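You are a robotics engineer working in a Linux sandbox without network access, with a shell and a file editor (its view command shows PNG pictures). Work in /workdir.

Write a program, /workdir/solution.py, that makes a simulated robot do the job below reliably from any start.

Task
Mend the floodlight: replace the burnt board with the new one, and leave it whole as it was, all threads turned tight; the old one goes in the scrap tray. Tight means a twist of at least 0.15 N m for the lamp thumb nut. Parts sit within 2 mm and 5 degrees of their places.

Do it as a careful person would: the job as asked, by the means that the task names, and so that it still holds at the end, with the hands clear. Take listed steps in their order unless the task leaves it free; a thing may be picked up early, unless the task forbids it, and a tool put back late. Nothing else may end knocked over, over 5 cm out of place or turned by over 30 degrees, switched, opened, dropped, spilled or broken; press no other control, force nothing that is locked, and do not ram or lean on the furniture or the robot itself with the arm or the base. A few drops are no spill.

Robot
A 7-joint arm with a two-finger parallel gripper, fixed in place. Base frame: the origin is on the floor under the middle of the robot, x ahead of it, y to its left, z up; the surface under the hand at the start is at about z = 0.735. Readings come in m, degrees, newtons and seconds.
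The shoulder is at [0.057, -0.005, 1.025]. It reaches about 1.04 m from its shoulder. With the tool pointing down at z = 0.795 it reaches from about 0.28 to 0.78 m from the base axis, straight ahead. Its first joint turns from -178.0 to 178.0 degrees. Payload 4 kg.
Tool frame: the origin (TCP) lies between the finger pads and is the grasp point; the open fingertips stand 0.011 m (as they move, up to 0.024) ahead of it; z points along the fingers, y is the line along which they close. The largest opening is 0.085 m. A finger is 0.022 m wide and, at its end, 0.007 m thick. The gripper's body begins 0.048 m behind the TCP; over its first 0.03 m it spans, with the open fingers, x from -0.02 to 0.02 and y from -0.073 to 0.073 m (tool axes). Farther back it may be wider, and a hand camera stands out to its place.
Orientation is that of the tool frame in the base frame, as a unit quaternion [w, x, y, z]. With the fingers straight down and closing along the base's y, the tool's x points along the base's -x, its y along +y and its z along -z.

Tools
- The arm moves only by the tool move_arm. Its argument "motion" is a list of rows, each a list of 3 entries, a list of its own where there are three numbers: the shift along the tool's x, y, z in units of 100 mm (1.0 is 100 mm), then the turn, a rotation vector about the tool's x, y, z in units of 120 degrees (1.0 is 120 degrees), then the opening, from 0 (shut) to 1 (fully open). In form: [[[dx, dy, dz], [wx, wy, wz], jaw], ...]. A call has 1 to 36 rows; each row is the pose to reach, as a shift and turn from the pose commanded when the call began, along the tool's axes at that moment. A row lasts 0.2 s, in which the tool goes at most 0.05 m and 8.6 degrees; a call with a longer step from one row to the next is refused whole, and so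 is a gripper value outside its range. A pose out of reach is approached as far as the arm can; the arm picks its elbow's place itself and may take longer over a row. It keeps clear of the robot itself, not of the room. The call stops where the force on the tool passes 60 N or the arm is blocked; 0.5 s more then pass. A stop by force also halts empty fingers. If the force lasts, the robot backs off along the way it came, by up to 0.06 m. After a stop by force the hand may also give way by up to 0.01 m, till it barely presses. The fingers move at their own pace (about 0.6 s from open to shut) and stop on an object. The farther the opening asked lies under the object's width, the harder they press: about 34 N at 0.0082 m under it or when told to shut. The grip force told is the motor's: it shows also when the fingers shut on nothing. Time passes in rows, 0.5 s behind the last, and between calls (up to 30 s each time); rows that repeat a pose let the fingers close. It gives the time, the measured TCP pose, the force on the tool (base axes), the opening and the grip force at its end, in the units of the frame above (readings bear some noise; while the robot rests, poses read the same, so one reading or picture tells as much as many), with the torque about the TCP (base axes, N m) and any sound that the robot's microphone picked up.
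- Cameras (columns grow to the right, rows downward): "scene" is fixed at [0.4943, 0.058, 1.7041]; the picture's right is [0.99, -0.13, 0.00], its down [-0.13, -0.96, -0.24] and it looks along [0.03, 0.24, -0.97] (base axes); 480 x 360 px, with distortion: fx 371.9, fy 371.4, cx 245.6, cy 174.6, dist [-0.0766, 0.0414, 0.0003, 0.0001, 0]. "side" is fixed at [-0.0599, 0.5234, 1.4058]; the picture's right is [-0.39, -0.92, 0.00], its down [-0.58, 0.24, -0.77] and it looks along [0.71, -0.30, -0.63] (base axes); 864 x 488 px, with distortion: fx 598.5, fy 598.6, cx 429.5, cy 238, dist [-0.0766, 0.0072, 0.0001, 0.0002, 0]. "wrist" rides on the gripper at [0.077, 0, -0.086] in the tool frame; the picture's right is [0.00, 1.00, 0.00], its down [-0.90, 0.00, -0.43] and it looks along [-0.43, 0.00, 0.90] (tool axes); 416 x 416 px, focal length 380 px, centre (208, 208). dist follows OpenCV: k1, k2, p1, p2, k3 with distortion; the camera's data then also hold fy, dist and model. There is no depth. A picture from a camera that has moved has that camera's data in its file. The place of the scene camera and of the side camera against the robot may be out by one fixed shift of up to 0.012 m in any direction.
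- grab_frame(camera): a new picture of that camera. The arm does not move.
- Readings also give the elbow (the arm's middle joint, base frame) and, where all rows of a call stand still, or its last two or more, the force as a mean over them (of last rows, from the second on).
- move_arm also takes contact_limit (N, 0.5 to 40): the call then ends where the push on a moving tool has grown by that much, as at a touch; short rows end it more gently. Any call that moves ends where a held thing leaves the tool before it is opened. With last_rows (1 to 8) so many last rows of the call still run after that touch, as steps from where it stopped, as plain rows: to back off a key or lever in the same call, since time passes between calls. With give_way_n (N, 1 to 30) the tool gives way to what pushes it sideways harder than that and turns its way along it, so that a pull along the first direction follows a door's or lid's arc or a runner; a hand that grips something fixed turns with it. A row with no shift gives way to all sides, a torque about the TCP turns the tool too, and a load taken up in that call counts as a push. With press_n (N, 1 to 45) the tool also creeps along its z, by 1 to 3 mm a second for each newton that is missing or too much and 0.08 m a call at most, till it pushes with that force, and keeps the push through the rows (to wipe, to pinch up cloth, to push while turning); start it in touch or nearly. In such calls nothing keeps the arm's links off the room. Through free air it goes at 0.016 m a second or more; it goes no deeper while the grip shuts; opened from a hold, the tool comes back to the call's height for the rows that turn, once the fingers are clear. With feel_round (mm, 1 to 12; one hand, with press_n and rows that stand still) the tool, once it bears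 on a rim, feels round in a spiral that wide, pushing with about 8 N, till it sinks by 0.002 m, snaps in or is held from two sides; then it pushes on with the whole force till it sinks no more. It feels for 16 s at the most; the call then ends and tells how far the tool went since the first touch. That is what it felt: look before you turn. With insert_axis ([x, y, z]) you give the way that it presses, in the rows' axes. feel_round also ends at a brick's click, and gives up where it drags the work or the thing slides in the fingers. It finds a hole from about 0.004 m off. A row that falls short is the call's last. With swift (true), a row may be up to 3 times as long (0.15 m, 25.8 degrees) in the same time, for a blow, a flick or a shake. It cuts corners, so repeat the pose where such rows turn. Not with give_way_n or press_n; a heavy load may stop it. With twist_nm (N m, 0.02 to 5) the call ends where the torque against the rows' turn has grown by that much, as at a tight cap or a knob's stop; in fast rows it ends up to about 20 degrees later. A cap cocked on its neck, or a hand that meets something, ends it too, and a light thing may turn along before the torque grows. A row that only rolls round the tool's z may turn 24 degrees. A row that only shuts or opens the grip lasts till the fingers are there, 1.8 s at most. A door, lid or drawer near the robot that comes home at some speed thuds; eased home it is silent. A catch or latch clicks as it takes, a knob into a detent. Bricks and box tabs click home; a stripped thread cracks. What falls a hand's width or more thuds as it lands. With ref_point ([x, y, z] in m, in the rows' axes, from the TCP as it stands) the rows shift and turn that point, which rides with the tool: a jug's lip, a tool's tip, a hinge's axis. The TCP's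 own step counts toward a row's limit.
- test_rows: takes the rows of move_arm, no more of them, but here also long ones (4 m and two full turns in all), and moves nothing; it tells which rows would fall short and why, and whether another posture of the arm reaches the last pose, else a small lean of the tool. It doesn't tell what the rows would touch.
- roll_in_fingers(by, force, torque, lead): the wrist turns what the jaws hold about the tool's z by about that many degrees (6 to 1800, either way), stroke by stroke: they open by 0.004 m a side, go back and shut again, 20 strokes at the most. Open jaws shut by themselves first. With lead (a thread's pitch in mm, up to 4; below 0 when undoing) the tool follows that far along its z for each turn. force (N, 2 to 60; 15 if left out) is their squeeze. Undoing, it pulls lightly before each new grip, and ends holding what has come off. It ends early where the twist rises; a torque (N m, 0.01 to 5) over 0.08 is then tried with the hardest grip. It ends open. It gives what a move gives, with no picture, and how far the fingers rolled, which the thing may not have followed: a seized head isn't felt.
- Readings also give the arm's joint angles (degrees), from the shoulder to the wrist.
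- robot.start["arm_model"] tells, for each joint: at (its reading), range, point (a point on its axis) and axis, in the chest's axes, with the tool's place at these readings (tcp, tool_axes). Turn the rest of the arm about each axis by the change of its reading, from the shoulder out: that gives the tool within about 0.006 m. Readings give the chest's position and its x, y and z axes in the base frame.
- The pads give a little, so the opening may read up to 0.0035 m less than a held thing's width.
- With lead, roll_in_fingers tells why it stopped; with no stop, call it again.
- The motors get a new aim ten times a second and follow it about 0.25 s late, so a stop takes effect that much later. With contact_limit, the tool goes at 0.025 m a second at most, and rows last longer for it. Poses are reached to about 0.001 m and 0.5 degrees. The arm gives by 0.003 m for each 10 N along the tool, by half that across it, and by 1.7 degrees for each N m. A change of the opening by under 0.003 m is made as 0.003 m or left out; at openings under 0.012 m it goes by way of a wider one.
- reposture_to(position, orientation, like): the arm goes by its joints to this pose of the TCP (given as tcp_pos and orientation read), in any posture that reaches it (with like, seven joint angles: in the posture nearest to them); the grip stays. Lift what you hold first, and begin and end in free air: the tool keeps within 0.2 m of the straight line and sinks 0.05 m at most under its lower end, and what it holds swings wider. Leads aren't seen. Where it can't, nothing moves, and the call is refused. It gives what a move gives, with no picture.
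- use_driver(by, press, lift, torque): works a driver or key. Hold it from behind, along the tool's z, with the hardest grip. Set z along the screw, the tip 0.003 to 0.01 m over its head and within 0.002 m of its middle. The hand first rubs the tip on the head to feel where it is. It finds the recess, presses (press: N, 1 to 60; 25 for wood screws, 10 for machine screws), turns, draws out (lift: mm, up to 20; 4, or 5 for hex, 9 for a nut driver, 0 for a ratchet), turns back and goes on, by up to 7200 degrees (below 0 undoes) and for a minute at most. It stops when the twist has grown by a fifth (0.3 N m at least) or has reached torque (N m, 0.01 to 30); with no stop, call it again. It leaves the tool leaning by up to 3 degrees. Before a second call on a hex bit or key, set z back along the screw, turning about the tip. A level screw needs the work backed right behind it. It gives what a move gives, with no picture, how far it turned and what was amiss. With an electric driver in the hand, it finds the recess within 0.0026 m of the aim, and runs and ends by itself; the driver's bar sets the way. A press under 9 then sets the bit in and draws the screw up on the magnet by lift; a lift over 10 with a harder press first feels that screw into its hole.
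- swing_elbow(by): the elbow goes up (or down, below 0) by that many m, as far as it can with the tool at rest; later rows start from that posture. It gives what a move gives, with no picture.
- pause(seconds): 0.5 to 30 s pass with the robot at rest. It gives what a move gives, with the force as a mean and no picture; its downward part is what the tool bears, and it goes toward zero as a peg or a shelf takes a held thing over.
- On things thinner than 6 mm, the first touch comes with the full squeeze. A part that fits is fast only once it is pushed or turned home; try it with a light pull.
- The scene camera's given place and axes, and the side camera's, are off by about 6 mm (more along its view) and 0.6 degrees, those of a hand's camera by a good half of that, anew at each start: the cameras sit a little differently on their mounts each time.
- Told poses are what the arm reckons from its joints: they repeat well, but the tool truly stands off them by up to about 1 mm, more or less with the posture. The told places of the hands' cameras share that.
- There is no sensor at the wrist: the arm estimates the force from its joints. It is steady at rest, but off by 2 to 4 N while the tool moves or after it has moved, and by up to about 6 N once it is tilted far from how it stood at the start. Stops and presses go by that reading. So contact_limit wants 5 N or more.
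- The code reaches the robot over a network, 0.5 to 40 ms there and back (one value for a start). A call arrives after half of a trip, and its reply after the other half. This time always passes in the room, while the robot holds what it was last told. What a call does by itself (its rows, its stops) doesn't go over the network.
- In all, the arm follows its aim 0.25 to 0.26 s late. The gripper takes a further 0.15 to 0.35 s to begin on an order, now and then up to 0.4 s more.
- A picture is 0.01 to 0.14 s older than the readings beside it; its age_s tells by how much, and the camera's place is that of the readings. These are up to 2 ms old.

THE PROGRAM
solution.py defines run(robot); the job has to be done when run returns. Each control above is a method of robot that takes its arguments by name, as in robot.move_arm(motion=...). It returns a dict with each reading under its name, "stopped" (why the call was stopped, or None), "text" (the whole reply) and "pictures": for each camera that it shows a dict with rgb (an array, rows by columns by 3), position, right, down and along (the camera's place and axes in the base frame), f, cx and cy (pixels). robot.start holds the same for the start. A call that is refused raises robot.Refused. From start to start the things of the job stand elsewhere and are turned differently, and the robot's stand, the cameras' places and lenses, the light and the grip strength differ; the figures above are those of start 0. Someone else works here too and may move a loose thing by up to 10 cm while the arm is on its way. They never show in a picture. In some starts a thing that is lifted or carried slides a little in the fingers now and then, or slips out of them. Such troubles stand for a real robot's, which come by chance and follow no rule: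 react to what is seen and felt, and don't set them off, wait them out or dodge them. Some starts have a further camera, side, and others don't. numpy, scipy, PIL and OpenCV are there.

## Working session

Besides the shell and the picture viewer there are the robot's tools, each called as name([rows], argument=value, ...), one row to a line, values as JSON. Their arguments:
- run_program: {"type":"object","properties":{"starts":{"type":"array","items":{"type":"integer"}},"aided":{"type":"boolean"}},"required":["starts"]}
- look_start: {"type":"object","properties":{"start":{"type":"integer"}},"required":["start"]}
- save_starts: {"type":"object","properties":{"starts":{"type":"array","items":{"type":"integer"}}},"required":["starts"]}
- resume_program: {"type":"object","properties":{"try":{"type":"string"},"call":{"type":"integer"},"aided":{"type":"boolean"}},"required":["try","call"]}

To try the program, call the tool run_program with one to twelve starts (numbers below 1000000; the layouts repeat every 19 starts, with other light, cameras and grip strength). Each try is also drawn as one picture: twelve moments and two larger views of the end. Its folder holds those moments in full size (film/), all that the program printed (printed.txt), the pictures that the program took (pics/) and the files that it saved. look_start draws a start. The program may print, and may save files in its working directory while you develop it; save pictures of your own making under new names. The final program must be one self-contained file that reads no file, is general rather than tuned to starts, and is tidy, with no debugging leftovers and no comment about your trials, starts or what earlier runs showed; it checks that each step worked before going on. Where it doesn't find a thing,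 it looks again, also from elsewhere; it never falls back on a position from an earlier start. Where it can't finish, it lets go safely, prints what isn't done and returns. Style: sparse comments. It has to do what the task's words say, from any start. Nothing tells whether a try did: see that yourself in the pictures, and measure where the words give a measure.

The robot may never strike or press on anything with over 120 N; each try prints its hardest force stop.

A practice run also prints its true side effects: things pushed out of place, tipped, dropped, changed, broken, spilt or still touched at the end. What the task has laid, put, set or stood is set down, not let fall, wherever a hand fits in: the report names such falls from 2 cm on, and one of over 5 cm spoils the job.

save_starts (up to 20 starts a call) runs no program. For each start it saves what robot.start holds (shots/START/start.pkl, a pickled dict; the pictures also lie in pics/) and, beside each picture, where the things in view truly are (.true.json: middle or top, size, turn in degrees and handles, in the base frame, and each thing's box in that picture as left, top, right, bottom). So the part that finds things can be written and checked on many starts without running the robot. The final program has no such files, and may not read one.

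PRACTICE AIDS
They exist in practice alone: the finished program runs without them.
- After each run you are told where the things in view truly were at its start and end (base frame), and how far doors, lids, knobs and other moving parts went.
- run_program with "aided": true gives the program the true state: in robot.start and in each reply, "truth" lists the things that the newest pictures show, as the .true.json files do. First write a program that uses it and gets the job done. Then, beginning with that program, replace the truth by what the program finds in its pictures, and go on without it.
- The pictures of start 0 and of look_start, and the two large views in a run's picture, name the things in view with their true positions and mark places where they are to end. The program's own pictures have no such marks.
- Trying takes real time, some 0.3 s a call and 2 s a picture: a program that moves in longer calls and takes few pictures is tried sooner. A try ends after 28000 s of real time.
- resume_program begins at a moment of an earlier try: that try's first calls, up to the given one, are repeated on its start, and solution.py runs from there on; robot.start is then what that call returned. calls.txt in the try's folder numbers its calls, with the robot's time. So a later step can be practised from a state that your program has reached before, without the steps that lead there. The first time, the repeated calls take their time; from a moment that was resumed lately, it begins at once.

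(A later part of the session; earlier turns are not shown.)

View /workdir/v/m.png

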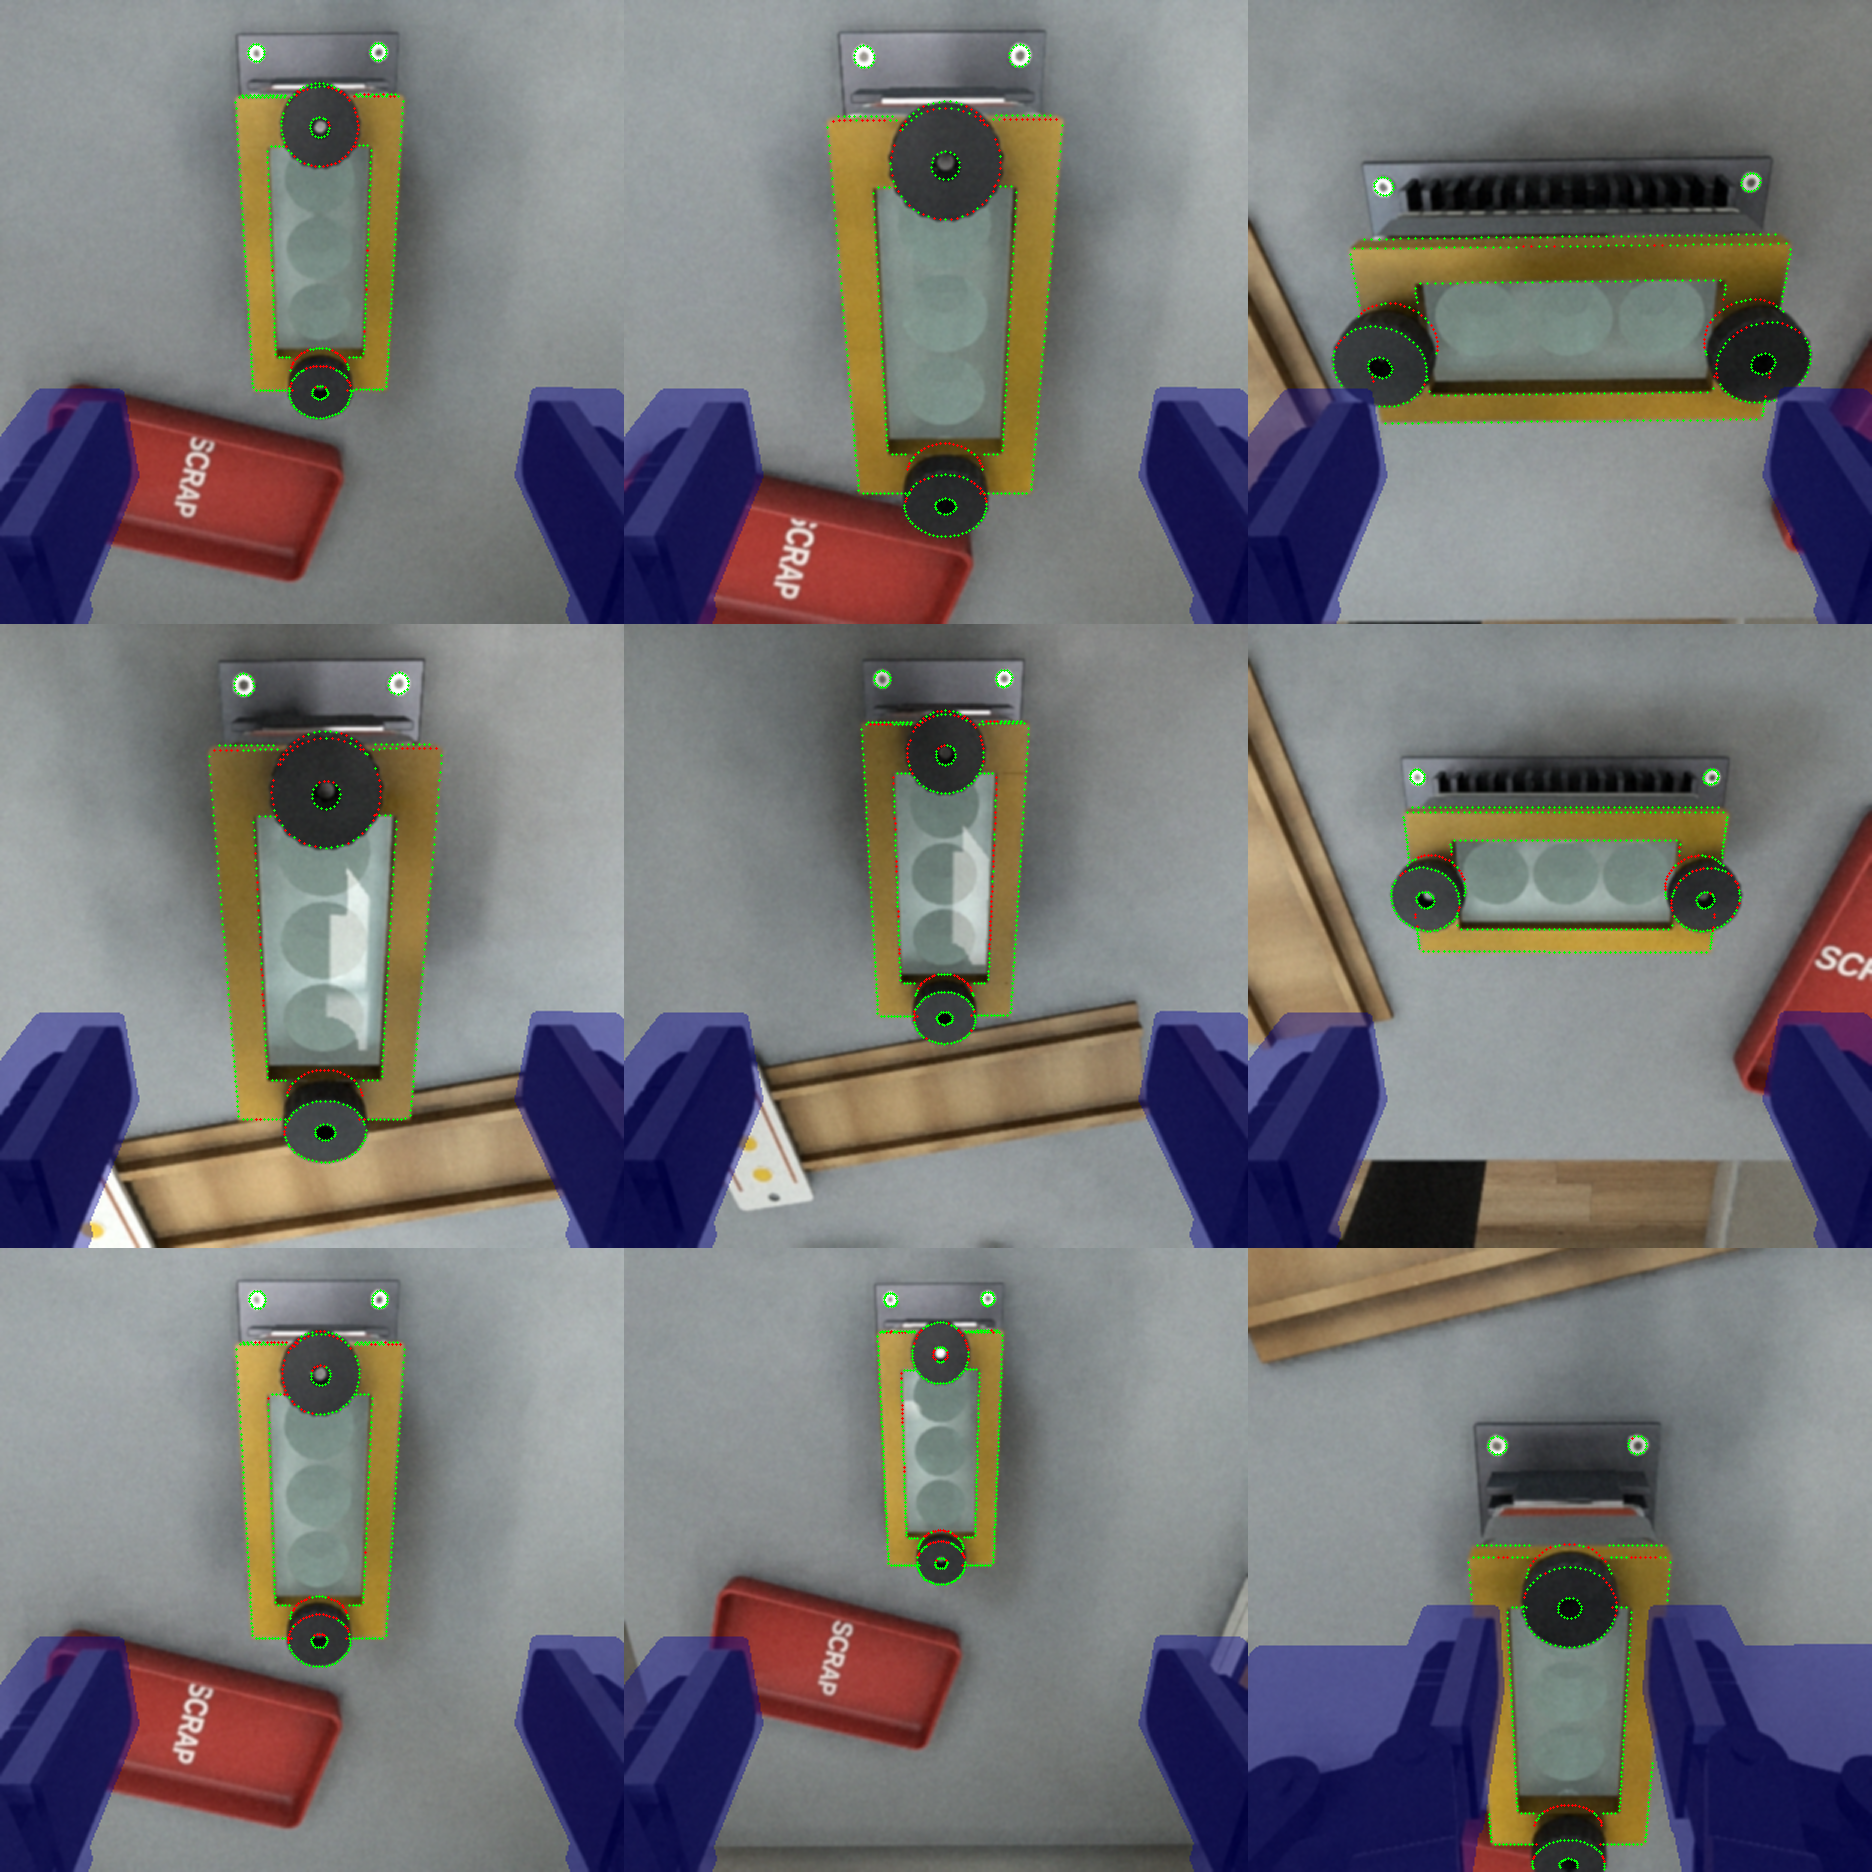

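```bash
cd /workdir; ls -la . src dev runs; cat src/1_geometry.py
```

```text
.:
total 76
drwxr-xr-x  9 agent agent 4096 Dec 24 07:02 .
drwxr-xr-x 22 root  root  4096 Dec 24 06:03 ..
-rw-r--r--  1 agent agent  196 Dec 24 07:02 corr004.pkl
drwxr-xr-x  2 agent agent 4096 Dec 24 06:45 dev
-rw-r--r--  1 agent agent  913 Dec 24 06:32 lm.py
-rw-r--r--  1 agent agent  584 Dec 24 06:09 mont.py
drwxr-xr-x  2 agent agent 4096 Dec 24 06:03 pics
drwxr-xr-x  7 agent agent 4096 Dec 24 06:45 runs
drwxr-xr-x 21 agent agent 4096 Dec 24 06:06 shots
-rw-r--r--  1 agent agent 5018 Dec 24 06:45 solution.py
drwxr-xr-x  2 agent agent 4096 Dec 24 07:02 src
drwxr-xr-x  3 agent agent 4096 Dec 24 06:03 start0
-rw-r--r--  1 agent agent  646 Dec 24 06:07 summ.py
-rw-r--r--  1 agent agent 1978 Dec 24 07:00 t1.py
-rw-r--r--  1 agent agent 1145 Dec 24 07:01 t2.py
-rw-r--r--  1 agent agent  615 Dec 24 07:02 t3.py
drwxr-xr-x  2 agent agent 4096 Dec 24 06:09 v
-rw-r--r--  1 agent agent 1747 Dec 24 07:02 vt.py

dev:
total 36
drwxr-xr-x 2 agent agent 4096 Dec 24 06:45 .
drwxr-xr-x 9 agent agent 4096 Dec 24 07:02 ..
-rw-r--r-- 1 agent agent 3551 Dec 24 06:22 base.py
-rw-r--r-- 1 agent agent  912 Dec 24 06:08 e1.py
-rw-r--r-- 1 agent agent 1672 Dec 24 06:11 e2.py
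-rw-r--r-- 1 agent agent 4603 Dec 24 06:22 e3.py
-rw-r--r-- 1 agent agent 2728 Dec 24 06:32 e4.py
-rw-r--r-- 1 agent agent 1467 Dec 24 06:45 e5.py

runs:
total 28
drwxr-xr-x 7 agent agent 4096 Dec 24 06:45 .
drwxr-xr-x 9 agent agent 4096 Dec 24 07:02 ..
drwxr-xr-x 4 agent agent 4096 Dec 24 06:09 002_start1
drwxr-xr-x 4 agent agent 4096 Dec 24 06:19 003_start1
drwxr-xr-x 4 agent agent 4096 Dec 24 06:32 004_start1
drwxr-xr-x 4 agent agent 4096 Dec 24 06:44 005_start1
drwxr-xr-x 4 agent agent 4096 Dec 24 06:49 006_start1

src:
total 32
drwxr-xr-x 2 agent agent  4096 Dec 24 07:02 .
drwxr-xr-x 9 agent agent  4096 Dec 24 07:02 ..
-rw-r--r-- 1 agent agent  6563 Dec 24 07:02 1_geometry.py
-rw-r--r-- 1 agent agent 13281 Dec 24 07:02 2_vision.py
"""Replace the burnt board of a floodlight with the new one."""
from dataclasses import dataclass

import cv2
import numpy as np
from scipy.spatial.transform import Rotation

MM = 0.001
UP = np.array([0.0, 0.0, 1.0])
TABLE_ABOUT = 0.735

# Heights over the table.
SINK_TOP = 38 * MM
FRAME_TOP = 80 * MM
STUD_TOP = 88 * MM
RACK_FLOOR = 5 * MM
RACK_TOP = 12 * MM
TRAY_FLOOR = 4 * MM
TRAY_RIM = 24 * MM

STUD_OFFSET = 50 * MM
PITCH = 1 * MM


class Trouble(Exception):
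    """A step that can't be completed."""


# ---------------------------------------------------------------- geometry

class Pose:
    def __init__(self, p=(0, 0, 0), R=np.eye(3)):
        self.p = np.array(p, float)
        self.R = np.array(R, float)

    def __matmul__(self, other):
        return Pose(self.of(other.p), self.R @ other.R)

    def of(self, points):
        return np.asarray(points) @ self.R.T + self.p

    def inv(self):
        return Pose(-self.R.T @ self.p, self.R.T)

    def moved(self, shift):
        return Pose(self.p + shift, self.R)

    def at_height(self, z):
        return Pose([*self.p[:2], z], self.R)

    def nudged(self, d):
        """Shifted by d[:3] and turned by d[3:] in its own axes."""
        return self @ Pose(d[:3], Rotation.from_rotvec(d[3:6]).as_matrix())

    @property
    def yaw(self):
        return np.degrees(np.arctan2(self.R[1, 0], self.R[0, 0]))

    @property
    def tilt(self):
        return np.degrees(np.arccos(min(1.0, abs(self.R[2, 2]))))


def turn(axis, degrees):
    return Rotation.from_rotvec(np.asarray(axis, float) * degrees, degrees=True).as_matrix()


def level(p, yaw=0.0):
    return Pose(p, turn(UP, yaw))


def wrap(degrees, period=360.0):
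    return (degrees + period / 2) % period - period / 2


def unit(v):
    return v / np.maximum(np.linalg.norm(v, axis=-1, keepdims=True), 1e-12)


def gap_xy(a, b):
    return float(np.linalg.norm(a.p[:2] - b.p[:2]))


def box_corners(xs, ys, zs):
    return np.array([[x, y, z] for x in xs for y in ys for z in zs], float)


def fingertip(opening):
    """How far the fingertips stand ahead of the TCP."""
    return np.sqrt(0.05715 ** 2 - (opening / 2 - 0.006) ** 2) - 0.03285


# ---------------------------------------------------------------- the things
# Shapes are given in mm, from the middle of the top face, with x along the length.

MARK, RIM, FOOT = 0, 1, 2


def ring(x, y, r, z=0.0, role=MARK, step=2.0):
    a = np.linspace(0, 2 * np.pi, max(12, int(2 * np.pi * r / step)), endpoint=False)
    return [(x + r * c, y + r * s, z, c, s, role) for c, s in zip(np.cos(a), np.sin(a))]


def lines(half_x, y, z=0.0, role=MARK, step=2.0):
    xs = np.linspace(-half_x, half_x, int(2 * half_x / step) + 1)
    return [(x, s * y, z, 0, s, role) for s in (-1, 1) for x in xs]


def oblong(length, width, corner, z=0.0, role=MARK, step=2.0):
    ends = lines(width / 2 - corner, length / 2, z, role, step / 1.5)
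    return (lines(length / 2 - corner, width / 2, z, role, step)
            + [(y, x, z, ny, nx, role) for x, y, z, nx, ny, role in ends])


def slab(length, width, height, corner):
    return oblong(length, width, corner, 0, RIM) + oblong(length, width, corner, -height, FOOT)


def puck(x, z):
    return (ring(x, 0, 12.15, z, RIM, 1.3) + ring(x, 0, 12.15, z - 14, FOOT, 1.3)
            + ring(x, 0, 3.1, z, MARK, 1.0))


def spots(radius):
    return [e for x in (-28, 0, 28) for e in ring(x, 0, radius)]


def dots(xs, ys, z=0.0):
    return [(x, y, z) for x in xs for y in ys]


class Shape:
    """Edges and coloured places of a thing."""

    def __init__(self, name, size, edges, colours, bodies=()):
        edges = np.array(edges, float)
        self.name = name
        self.length, self.width, self.height = np.array(size) * MM
        self.points = edges[:, :3] * MM
        self.normals = np.column_stack([edges[:, 3:5], np.zeros(len(edges))])
        self.roles = edges[:, 5]
        self.colours = {k: np.array(v, float) * MM for k, v in colours.items()}
        self.bodies = [np.array(b, float) * MM for b in bodies]
        self.round = self.length == self.width

    def corners(self, margin=0.0):
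        x, y = self.length / 2 + margin, self.width / 2 + margin
        return box_corners((-x, x), (-y, y), (-self.height, 0))


def plate(name, width, height, corner, edges, colours):
    holes = ring(-50, 0, 3.8, step=1.2) + ring(50, 0, 3.8, step=1.2)
    return Shape(name, (116, width, height), slab(116, width, height, corner) + holes + edges, colours)


ALONG = range(-50, 51, 10)
WINDOW = oblong(84, 36, 1.5)
TRACKS = lines(38, 17.8, step=4) + lines(38, 20.2, step=4)
NUT_FACE = [(8 * np.cos(a), 8 * np.sin(a), 0) for a in np.arange(12) * np.pi / 6]

FRAME = plate("front frame", 56, 8, 1.5, WINDOW, {"yellow": dots(ALONG, (-23, 23))})
PANE = plate("cover pane", 50, 6, 4, [], {"green": dots(ALONG, (-19, -9, 9, 19))})
REFLECTOR = plate("reflector block", 54, 18, 4, spots(13), {"grey": dots(ALONG, (-20, 20))})
SPACER = plate("spacer plate", 48, 7, 4, spots(9), {"red": dots(ALONG, (-17, 17))})
NEW_BOARD = plate("new board", 52, 3, 4, spots(6.4) + TRACKS,
                  {"yellow": dots((-30, -26, -2, 2, 26, 30), (-2, 2)), "grey": dots(ALONG, (-12, 12))})
BURNT_BOARD = plate("burnt board", 52, 3, 4, spots(13),
                    {"wood": dots((-32, -24, -4, 4, 24, 32), (-15.5, 15.5)),
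                     "grey": dots((-53, -47, 47, 53), (-14, 14))})
NUT = Shape("thumb nut", (24.3, 24.3, 14), puck(0, 0), {"dark": NUT_FACE})
RACK = Shape("parts rest", (290, 90, 12),
             lines(143, 28, step=5) + lines(143, 34, step=5) + oblong(290, 90, 2, -7, step=5),
             {"wood": dots(range(-135, 136, 15), (-18, 0, 18), -7)})
TRAY = Shape("scrap tray", (170, 100, 24), oblong(170, 100, 9, 0, RIM, 4),
             {"red": dots((-70, -55, -40, -25, 25, 40, 55, 70), (-36, -18, 0, 18, 36), -10)})

SCREWS = [e for x in (-70, 70) for y in (-27, 27) for e in ring(x, y, 3.5, -75, step=1.2)]
STACK_BODY = [(-58, -28, -76), (58, 28, -8.5)]
NUT_BODIES = [[(x - 10.5, -10.5, 0.5), (x + 10.5, 10.5, 13.5)] for x in (-50, 50)]
NUT_PAIR = Shape("thumb nuts", (124, 24, 14), puck(-50, 14) + puck(50, 14),
                 {"dark": [(x + dx, y, 14) for x, y, _ in NUT_FACE for dx in (-50, 50)]})
LAMP = Shape("floodlight", (154, 72, 80),
             [e for e in slab(116, 56, 8, 1.5) + WINDOW if np.hypot(abs(e[0]) - 50, e[1]) > 14]
             + puck(-50, 14) + puck(50, 14) + SCREWS,
             {"yellow": dots(ALONG, (-23, 23)), "dark": NUT_PAIR.colours["dark"] / MM},
             [STACK_BODY] + NUT_BODIES)
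```

```bash
cd /workdir; cat src/2_vision.py; cat vt.py; cat t3.py
```

```text
# ---------------------------------------------------------------- vision

class View:
    """A picture with the pose of its camera."""

    def __init__(self, picture, cast=None):
        self.told = Pose(picture["position"],
                         Rotation.from_matrix(np.column_stack(
                             [picture[k] for k in ("right", "down", "along")])).as_matrix())
        self.camera = self.told
        self.focal = np.array([picture["f"], picture.get("fy", picture["f"])])
        self.centre = np.array([picture["cx"], picture["cy"]]) - 0.5
        self.dist = np.array(picture.get("dist", np.zeros(5)), float)
        raw = np.asarray(picture["rgb"], np.float32)
        self.image = cv2.GaussianBlur(raw, (0, 0), 0.8)
        self.soft = cv2.GaussianBlur(raw, (0, 0), 1.3)
        self.clear = np.ones(raw.shape[:2], np.float32)
        step = np.linalg.norm(self.image[:, 1:] - self.image[:, :-1], axis=2)
        self.noise = float(np.median(step)) + 0.3
        pixels = self.soft[::3, ::3].reshape(-1, 3)
        plain = (np.ptp(pixels, axis=1) < 0.2 * pixels.mean(1)) & (pixels.mean(1) > 60)
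        self.grey = np.median(pixels[plain] if plain.sum() > 200 else pixels, axis=0)
        self.cast = self.grey / self.grey.mean() if cast is None else cast

    def project(self, points, camera=None):
        camera = camera or self.camera
        q = (points - camera.p) @ camera.R
        xy = q[..., :2] / np.maximum(q[..., 2:], 5 * MM)
        if self.dist.any():
            k1, k2, p1, p2, k3 = self.dist
            x, y = xy[..., 0], xy[..., 1]
            r2 = np.minimum(x * x + y * y, 1.5)
            k = 1 + r2 * (k1 + r2 * (k2 + r2 * k3))
            xy = np.stack([x * k + 2 * p1 * x * y + p2 * (r2 + 2 * x * x),
                           y * k + p1 * (r2 + 2 * y * y) + 2 * p2 * x * y], -1)
        return xy * self.focal + self.centre

    def footprint(self, z):
        """Where the rays along the picture's border meet the plane at height z."""
        h, w = self.clear.shape
        uv = np.array([(u, v) for u in (0, w / 2, w) for v in (0, h / 2, h)])
        rays = np.column_stack([(uv - self.centre) / self.focal, np.ones(len(uv))]) @ self.camera.R.T
        return self.camera.p + rays * ((z - self.camera.p[2]) / np.minimum(rays[:, 2], -0.05))[:, None]

    def hide(self, points, margin=3):
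        hull = cv2.convexHull(np.round(self.project(points)).astype(np.int32))
        cv2.fillConvexPoly(self.clear, hull, 0)
        cv2.polylines(self.clear, [hull], True, 0, 2 * margin)

    def shows(self, uv):
        return sample(self.clear, uv, cv2.BORDER_CONSTANT) > 0.99

    def is_colour(self, rgb, name):
        r, g, b = np.moveaxis(rgb / self.cast + 1.0, -1, 0)
        light = (r + g + b) / 3 / self.grey.mean()
        if name == "yellow":
            return (b < 0.52 * g) & (g > 0.66 * r) & (g < 1.02 * r)
        if name == "red":
            return (g < 0.64 * r) & (b < 0.66 * r)
        if name == "wood":
            return (b > 0.45 * g) & (b < 0.88 * g) & (g > 0.66 * r) & (g < 0.93 * r)
        if name == "green":
            return (g > 1.035 * r) & (g > 1.015 * b) & (g < 1.4 * r) & (light > 0.4)
        plain = (np.abs(r - g) < 0.13 * g + 3) & (np.abs(b - g) < 0.13 * g + 3)
        if name == "dark":
            return plain & (light < 0.68)
        return plain & (light > 0.45)


def sample(image, uv, border=cv2.BORDER_REPLICATE):
    grid = np.ascontiguousarray(uv.reshape(len(uv), -1, 2), np.float32)
    out = cv2.remap(image, grid, None, cv2.INTER_LINEAR, borderMode=border)
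    return out.reshape(uv.shape[:-1] + image.shape[2:])


def behind(points, eye, body):
    """Which points the box `body` hides from the eye."""
    ray = eye - points
    ray = np.where(np.abs(ray) < 1e-9, 1e-9, ray)
    a, b = (body[0] - points) / ray, (body[1] - points) / ray
    enter, leave = np.minimum(a, b).max(1), np.maximum(a, b).min(1)
    return (enter < leave) & (enter > 0)


@dataclass
class Edges:
    points: np.ndarray
    normals: np.ndarray
    seen_at: np.ndarray
    offsets: np.ndarray
    weights: np.ndarray
    share_in_view: float


def measure_edges(view, shape, pose, reach):
    """Look across each expected edge, up to `reach` pixels, for the true one."""
    eye = pose.inv().of(view.camera.p)
    sight = unit(eye - shape.points)
    facing = (sight * shape.normals).sum(1)
    wall_pixels = facing * shape.height * view.focal[0] / np.linalg.norm(eye)
    use = np.where(shape.roles == RIM, (facing <= 0) | (wall_pixels > 6) & (not shape.round),
                   (shape.roles == MARK) | (facing > 0))
    for body in shape.bodies:
        own = ((shape.points > body[0] - 2.5 * MM) & (shape.points < body[1] + 2.5 * MM)).all(1)
        use &= own | ~behind(shape.points, eye, body)
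    points, normals = shape.points[use], shape.normals[use]
    uv = view.project(pose.of(points))
    along = unit(view.project(pose.of(points + np.cross(UP, normals) * 0.1 * MM)) - uv)
    across = along[:, ::-1] * [1, -1]
    shown = view.shows(uv + 2 * across) & view.shows(uv - 2 * across)
    if not shown.any():
        return Edges(points[shown], uv[shown], uv[shown], np.zeros(0), np.zeros(0), 0.0)
    points, uv, along, across = points[shown], uv[shown], along[shown], across[shown]
    steps = np.arange(-reach - 1, reach + 1.01, 0.5)
    line = uv[:, None] + steps[:, None] * across[:, None]
    profile = sum(sample(view.image, line + k * along[:, None]) for k in (-1.5, 0, 1.5)) / 3
    slope = np.linalg.norm(profile[:, 2:] - profile[:, :-2], axis=2)
    left, mid, right = slope[:, :-2], slope[:, 1:-1], slope[:, 2:]
    steps = steps[2:-2]
    strength = mid ** 2 / (mid ** 2 + (2.0 * view.noise) ** 2)
    merit = ((mid >= left) & (mid >= right)) * strength * mid ** 0.35 * np.exp(-(steps / reach) ** 2)
    i = np.arange(len(points)), merit.argmax(1)
    offsets = steps[i[1]] + 0.25 * (left[i] - right[i]) / np.minimum(left[i] - 2 * mid[i] + right[i], -1e-6)
    offsets = np.clip(offsets, -reach, reach)
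    weights = np.where(merit[i] > 0, strength[i], 0.0)
    return Edges(points, across, uv + offsets[:, None] * across, offsets, weights, float(shown.mean()))


def solve(misses, weights, spread, start, scale):
    """Robust least squares; `spread` tells how far each unknown may stray from zero."""
    x = start.copy()
    for _ in range(3):
        r = misses(x)
        jac = np.column_stack([(misses(x + 1e-5 * e) - r) / 1e-5 for e in np.eye(len(x))])
        w = weights / (1 + (r / scale) ** 2) ** 2 / 4.0
        x = x - np.linalg.solve(jac.T @ (jac * w[:, None]) + np.diag(spread ** -2.0),
                                jac.T @ (w * r) + x / spread ** 2)
    return x


def edge_misses(view, edges, pose, camera=None):
    return ((view.project(pose.of(edges.points), camera) - edges.seen_at) * edges.normals).sum(1)


def freedom(xy=20.0, z=0.01, tilt=0.001, yaw=10.0):
    return np.array([xy * MM, xy * MM, z * MM, *np.radians([tilt, tilt, yaw])])


@dataclass
class Sighting:
    pose: Pose
    edges: float
    colour: float
    share_in_view: float

    @property
    def merit(self):
        return self.edges * self.colour * min(1.0, self.share_in_view / 0.7)

    def good(self, edges=0.55, share=0.55):
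        return self.edges > edges and self.colour > 0.6 and self.share_in_view > share


def judge(view, shape, pose):
    edges = measure_edges(view, shape, pose, 3)
    if len(edges.points) < 10:
        return Sighting(pose, 0.0, 0.0, 0.0)
    shares = []
    for name, places in shape.colours.items():
        uv = view.project(pose.of(places))
        shown = view.shows(uv)
        shares.append(view.is_colour(sample(view.soft, uv), name)[shown].mean() if shown.any() else 0.0)
    hits = (np.abs(edges.offsets) < 1.1) & (edges.weights > 0.5)
    return Sighting(pose, float(hits.mean()), float(min(shares)), edges.share_in_view)


def fit(view, shape, pose, spread, reaches=(7, 5, 3, 2)):
    """Bring the shape's edges onto those of the picture."""
    d = np.zeros(6)
    for reach in reaches:
        edges = measure_edges(view, shape, pose.nudged(d), reach)
        if len(edges.points) < 10:
            break
        d = solve(lambda x: edge_misses(view, edges, pose.nudged(x)), edges.weights, spread, d, reach / 2)
    return judge(view, shape, pose.nudged(d))


class TopView:
    """A picture redrawn from above, true to scale on the plane at height z."""

    def __init__(self, view, z, cell, low, high):
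        self.z, self.cell, self.low = z, cell, np.asarray(low)
        x, y = np.meshgrid(np.arange(low[0], high[0], cell), np.arange(low[1], high[1], cell))
        uv = view.project(np.stack([x, y, np.full_like(x, z)], -1))
        fine = view.focal[0] * cell / (view.camera.p[2] - z)
        self.image = sample(cv2.GaussianBlur(view.image, (0, 0), max(0.1, 0.35 * fine)), uv)
        self.shown = view.shows(uv)

    def directions(self):
        """Edge directions as doubled angles; their length is near 1 on a clear edge."""
        gx, gy = (cv2.Sobel(self.image, cv2.CV_32F, *d) for d in ((1, 0), (0, 1)))
        xx, yy, xy = (gx * gx).sum(2), (gy * gy).sum(2), (gx * gy).sum(2)
        total = xx + yy + 8 * np.median((xx + yy)[self.shown]) + 100
        inner = cv2.erode(self.shown.astype(np.uint8), np.ones((3, 3), np.uint8))
        return [cv2.GaussianBlur((inner * c / total).astype(np.float32), (0, 0), 0.8)
                for c in (xx - yy, 2 * xy)]


def correlate(field, cells, weights):
    reach = int(np.abs(cells).max()) + 1
    kernel = np.zeros((2 * reach + 1,) * 2, np.float32)
    index = np.round(cells).astype(int) + reach
    np.add.at(kernel, (index[:, 1], index[:, 0]), weights / len(cells))
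    return cv2.filter2D(field, -1, kernel, borderType=cv2.BORDER_CONSTANT)


def candidates(view, shape, z, near=None, radius=1.0, yaw=None, count=4):
    """The likeliest level poses of a shape whose top is at height z."""
    seen = view.footprint(z)[:, :2]
    middle = np.zeros(2) if near is None else near[:2]
    radius += shape.length / 2
    low, high = np.maximum(seen.min(0), middle - radius), np.minimum(seen.max(0), middle + radius)
    cell = max(min(shape.length / 70, 3 * MM), 0.8 * MM, 0.8 * (view.camera.p[2] - z) / view.focal[0])
    if (high - low < 20 * cell).any():
        return []
    top = TopView(view, z, cell, low, high)
    if top.shown.sum() < 100:
        return []
    cos2, sin2 = top.directions()
    paint = {k: (view.is_colour(top.image, k) & top.shown).astype(np.float32) for k in shape.colours}
    upper = (shape.roles != FOOT) & (shape.points[:, 2] > -15 * MM)
    step = np.degrees(3.5 * cell / shape.length)
    yaws = [0.0] if shape.round else np.arange(0, 180, step) if yaw is None else yaw + np.arange(-9, 10, step)
    best, best_yaw = np.zeros_like(cos2), np.zeros_like(cos2)
    for a in yaws:
        R = turn(UP, a)
        cells = (shape.points[upper] @ R.T)[:, :2] / cell
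        nx, ny, _ = (shape.normals[upper] @ R.T).T
        score = correlate(cos2, cells, nx * nx - ny * ny) + correlate(sin2, cells, 2 * nx * ny)
        colour = sum(correlate(paint[k], (places @ R.T)[:, :2] / cell, 1.0) for k, places in shape.colours.items())
        score = np.maximum(score, 0) * (0.15 + colour / len(paint))
        best_yaw[score > best] = a
        best = np.maximum(best, score)
    poses = []
    while len(poses) < count and best.max() > 0.06:
        row, col = np.unravel_index(best.argmax(), best.shape)
        poses.append(level([low[0] + col * cell, low[1] + row * cell, z], float(best_yaw[row, col])))
        cv2.circle(best, (int(col), int(row)), int(shape.width / 5 / cell) + 1, 0, -1)
    return poses


def detect(view, shape, heights, spread, **where):
    """Fitted sightings of a shape, the best one first."""
    found = [fit(view, shape, pose, spread) for z in heights for pose in candidates(view, shape, z, **where)]
    return sorted(found, key=lambda s: -s.merit)


def hide_fingers(view, tool, opening, margin):
    half, tip = opening / 2, fingertip(opening)
    for side in (-1, 1):
        for x, ys, zs in ((11, (0, 7.5), (0, -39)), (13.5, (2, 14), (-4, -45)), (19, (2, 38), (-27, -50))):
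            corners = box_corners((-x * MM, x * MM), side * (half + np.array(ys) * MM), tip + np.array(zs) * MM)
            view.hide(tool.of(corners), margin)


def calibrate(views, lamp):
    """The hand camera's mount error and the lamp's pose, from views of the whole lamp."""
    spread = np.concatenate([freedom(), [6 * MM] * 3, np.radians([0.8] * 3)])
    x = np.zeros(12)
    for reach in (3, 2, 2):
        sets = []
        for view in views:
            view.camera = view.told.nudged(x[6:])
            own = fit(view, LAMP, lamp.nudged(x[:6]), freedom(z=5), (16, 10, 6, 4) if reach == 3 else (4, 3))
            sets.append((view, measure_edges(view, LAMP, own.pose, reach)))

        def misses(x):
            return np.concatenate([edge_misses(v, e, lamp.nudged(x[:6]), v.told.nudged(x[6:])) for v, e in sets])

        weights = np.concatenate([e.weights for _, e in sets])
        for scale in (20, 4, 1.5):
            x = solve(misses, weights, spread, x, scale)
    for view in views:
        view.camera = view.told.nudged(x[6:])
    return x[6:], lamp.nudged(x[:6]), float(np.median(np.abs(misses(x))))


import pickle,glob,sys,time
exec(open('src/1_geometry.py').read()+open('src/2_vision.py').read())
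np.set_printoptions(suppress=True,linewidth=160)
def quatR(q): return Rotation.from_quat([q[1],q[2],q[3],q[0]]).as_matrix()
def load(run):
    log=pickle.load(open(glob.glob(f'runs/{run}*')[0]+'/log.pkl','rb'))
    return {r['n']:dict(r,tag=t[4:]) for t,r in log if t.startswith('pic')}
MOUNT=Pose([0.07717,0.00002,-0.08532],Rotation.from_euler('xyz',[-25.46,-0.02,89.91],degrees=True).as_matrix())
def mk(r,corr=np.zeros(6),margin=3,cast=np.array([0.972,1.012,1.016])):
    v=View(r['pictures']['wrist'],cast); v.camera=v.told.nudged(corr); v.tool=v.told@MOUNT.inv()
    hide_fingers(v,v.tool,r['state']['grip_width'],margin); return v
def draw(v,items,sc=2,txt=''):
    im=cv2.resize(np.clip(v.image*(0.6+0.4*v.clear[...,None])+(1-v.clear[...,None])*np.array([0,0,60]),0,255).astype('u1')[:,:,::-1],None,fx=sc,fy=sc,interpolation=cv2.INTER_CUBIC)
    for sh,pose in items:
        e=measure_edges(v,sh,pose,3)
        for q,o,w in zip(v.project(pose.of(e.points)),e.offsets,e.weights):
            cv2.circle(im,tuple(np.round((q+.5)*sc-.5).astype(int).tolist()),1 if sc>1 else 0,(0,255,0) if abs(o)<1.1 and w>.5 else (0,0,255),-1)
    cv2.putText(im,txt,(3,14),0,0.5,(0,255,255),1)
    return im
def sheet(ims,nc,f='v/m.png'):
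    h=max(i.shape[0] for i in ims); w=max(i.shape[1] for i in ims)
    ims=[cv2.copyMakeBorder(i,0,h-i.shape[0],0,w-i.shape[1],0) for i in ims]
    while len(ims)%nc: ims.append(ims[0]*0)
    cv2.imwrite(f,np.vstack([np.hstack(ims[i:i+nc]) for i in range(0,len(ims),nc)]))
def fs(s): return f'{(s.pose.p*1000).round(2)} yaw {s.pose.yaw:.2f} tilt {s.pose.tilt:.1f} e{s.edges:.2f} c{s.colour:.2f} v{s.share_in_view:.2f}'
from vt import *
P=load('004')
cal=[n for n in P if P[n]['tag']=='cal']
t=time.time()
v=mk(P[3],margin=10); s=detect(v,LAMP,[0.815],freedom(z=5)); print([fs(x) for x in s],time.time()-t)
vs=[mk(P[n],margin=10) for n in cal]
corr,lamp,res=calibrate(vs,s[0].pose.at_height(0.815)); print(corr[:3]*1000,np.degrees(corr[3:]),lamp.p,lamp.yaw,res,time.time()-t)
ims=[]
for n in cal+[3,23]:
    v=mk(P[n],corr); print(n,P[n]['state']['joint angles'],fs(fit(v,LAMP,lamp,freedom(z=5))),'|',fs(fit(v,NUT_PAIR,lamp,freedom())))
    ims.append(draw(v,[(LAMP,lamp)],1.5))
pickle.dump(corr,open('corr004.pkl','wb'))
sheet(ims,3)
```

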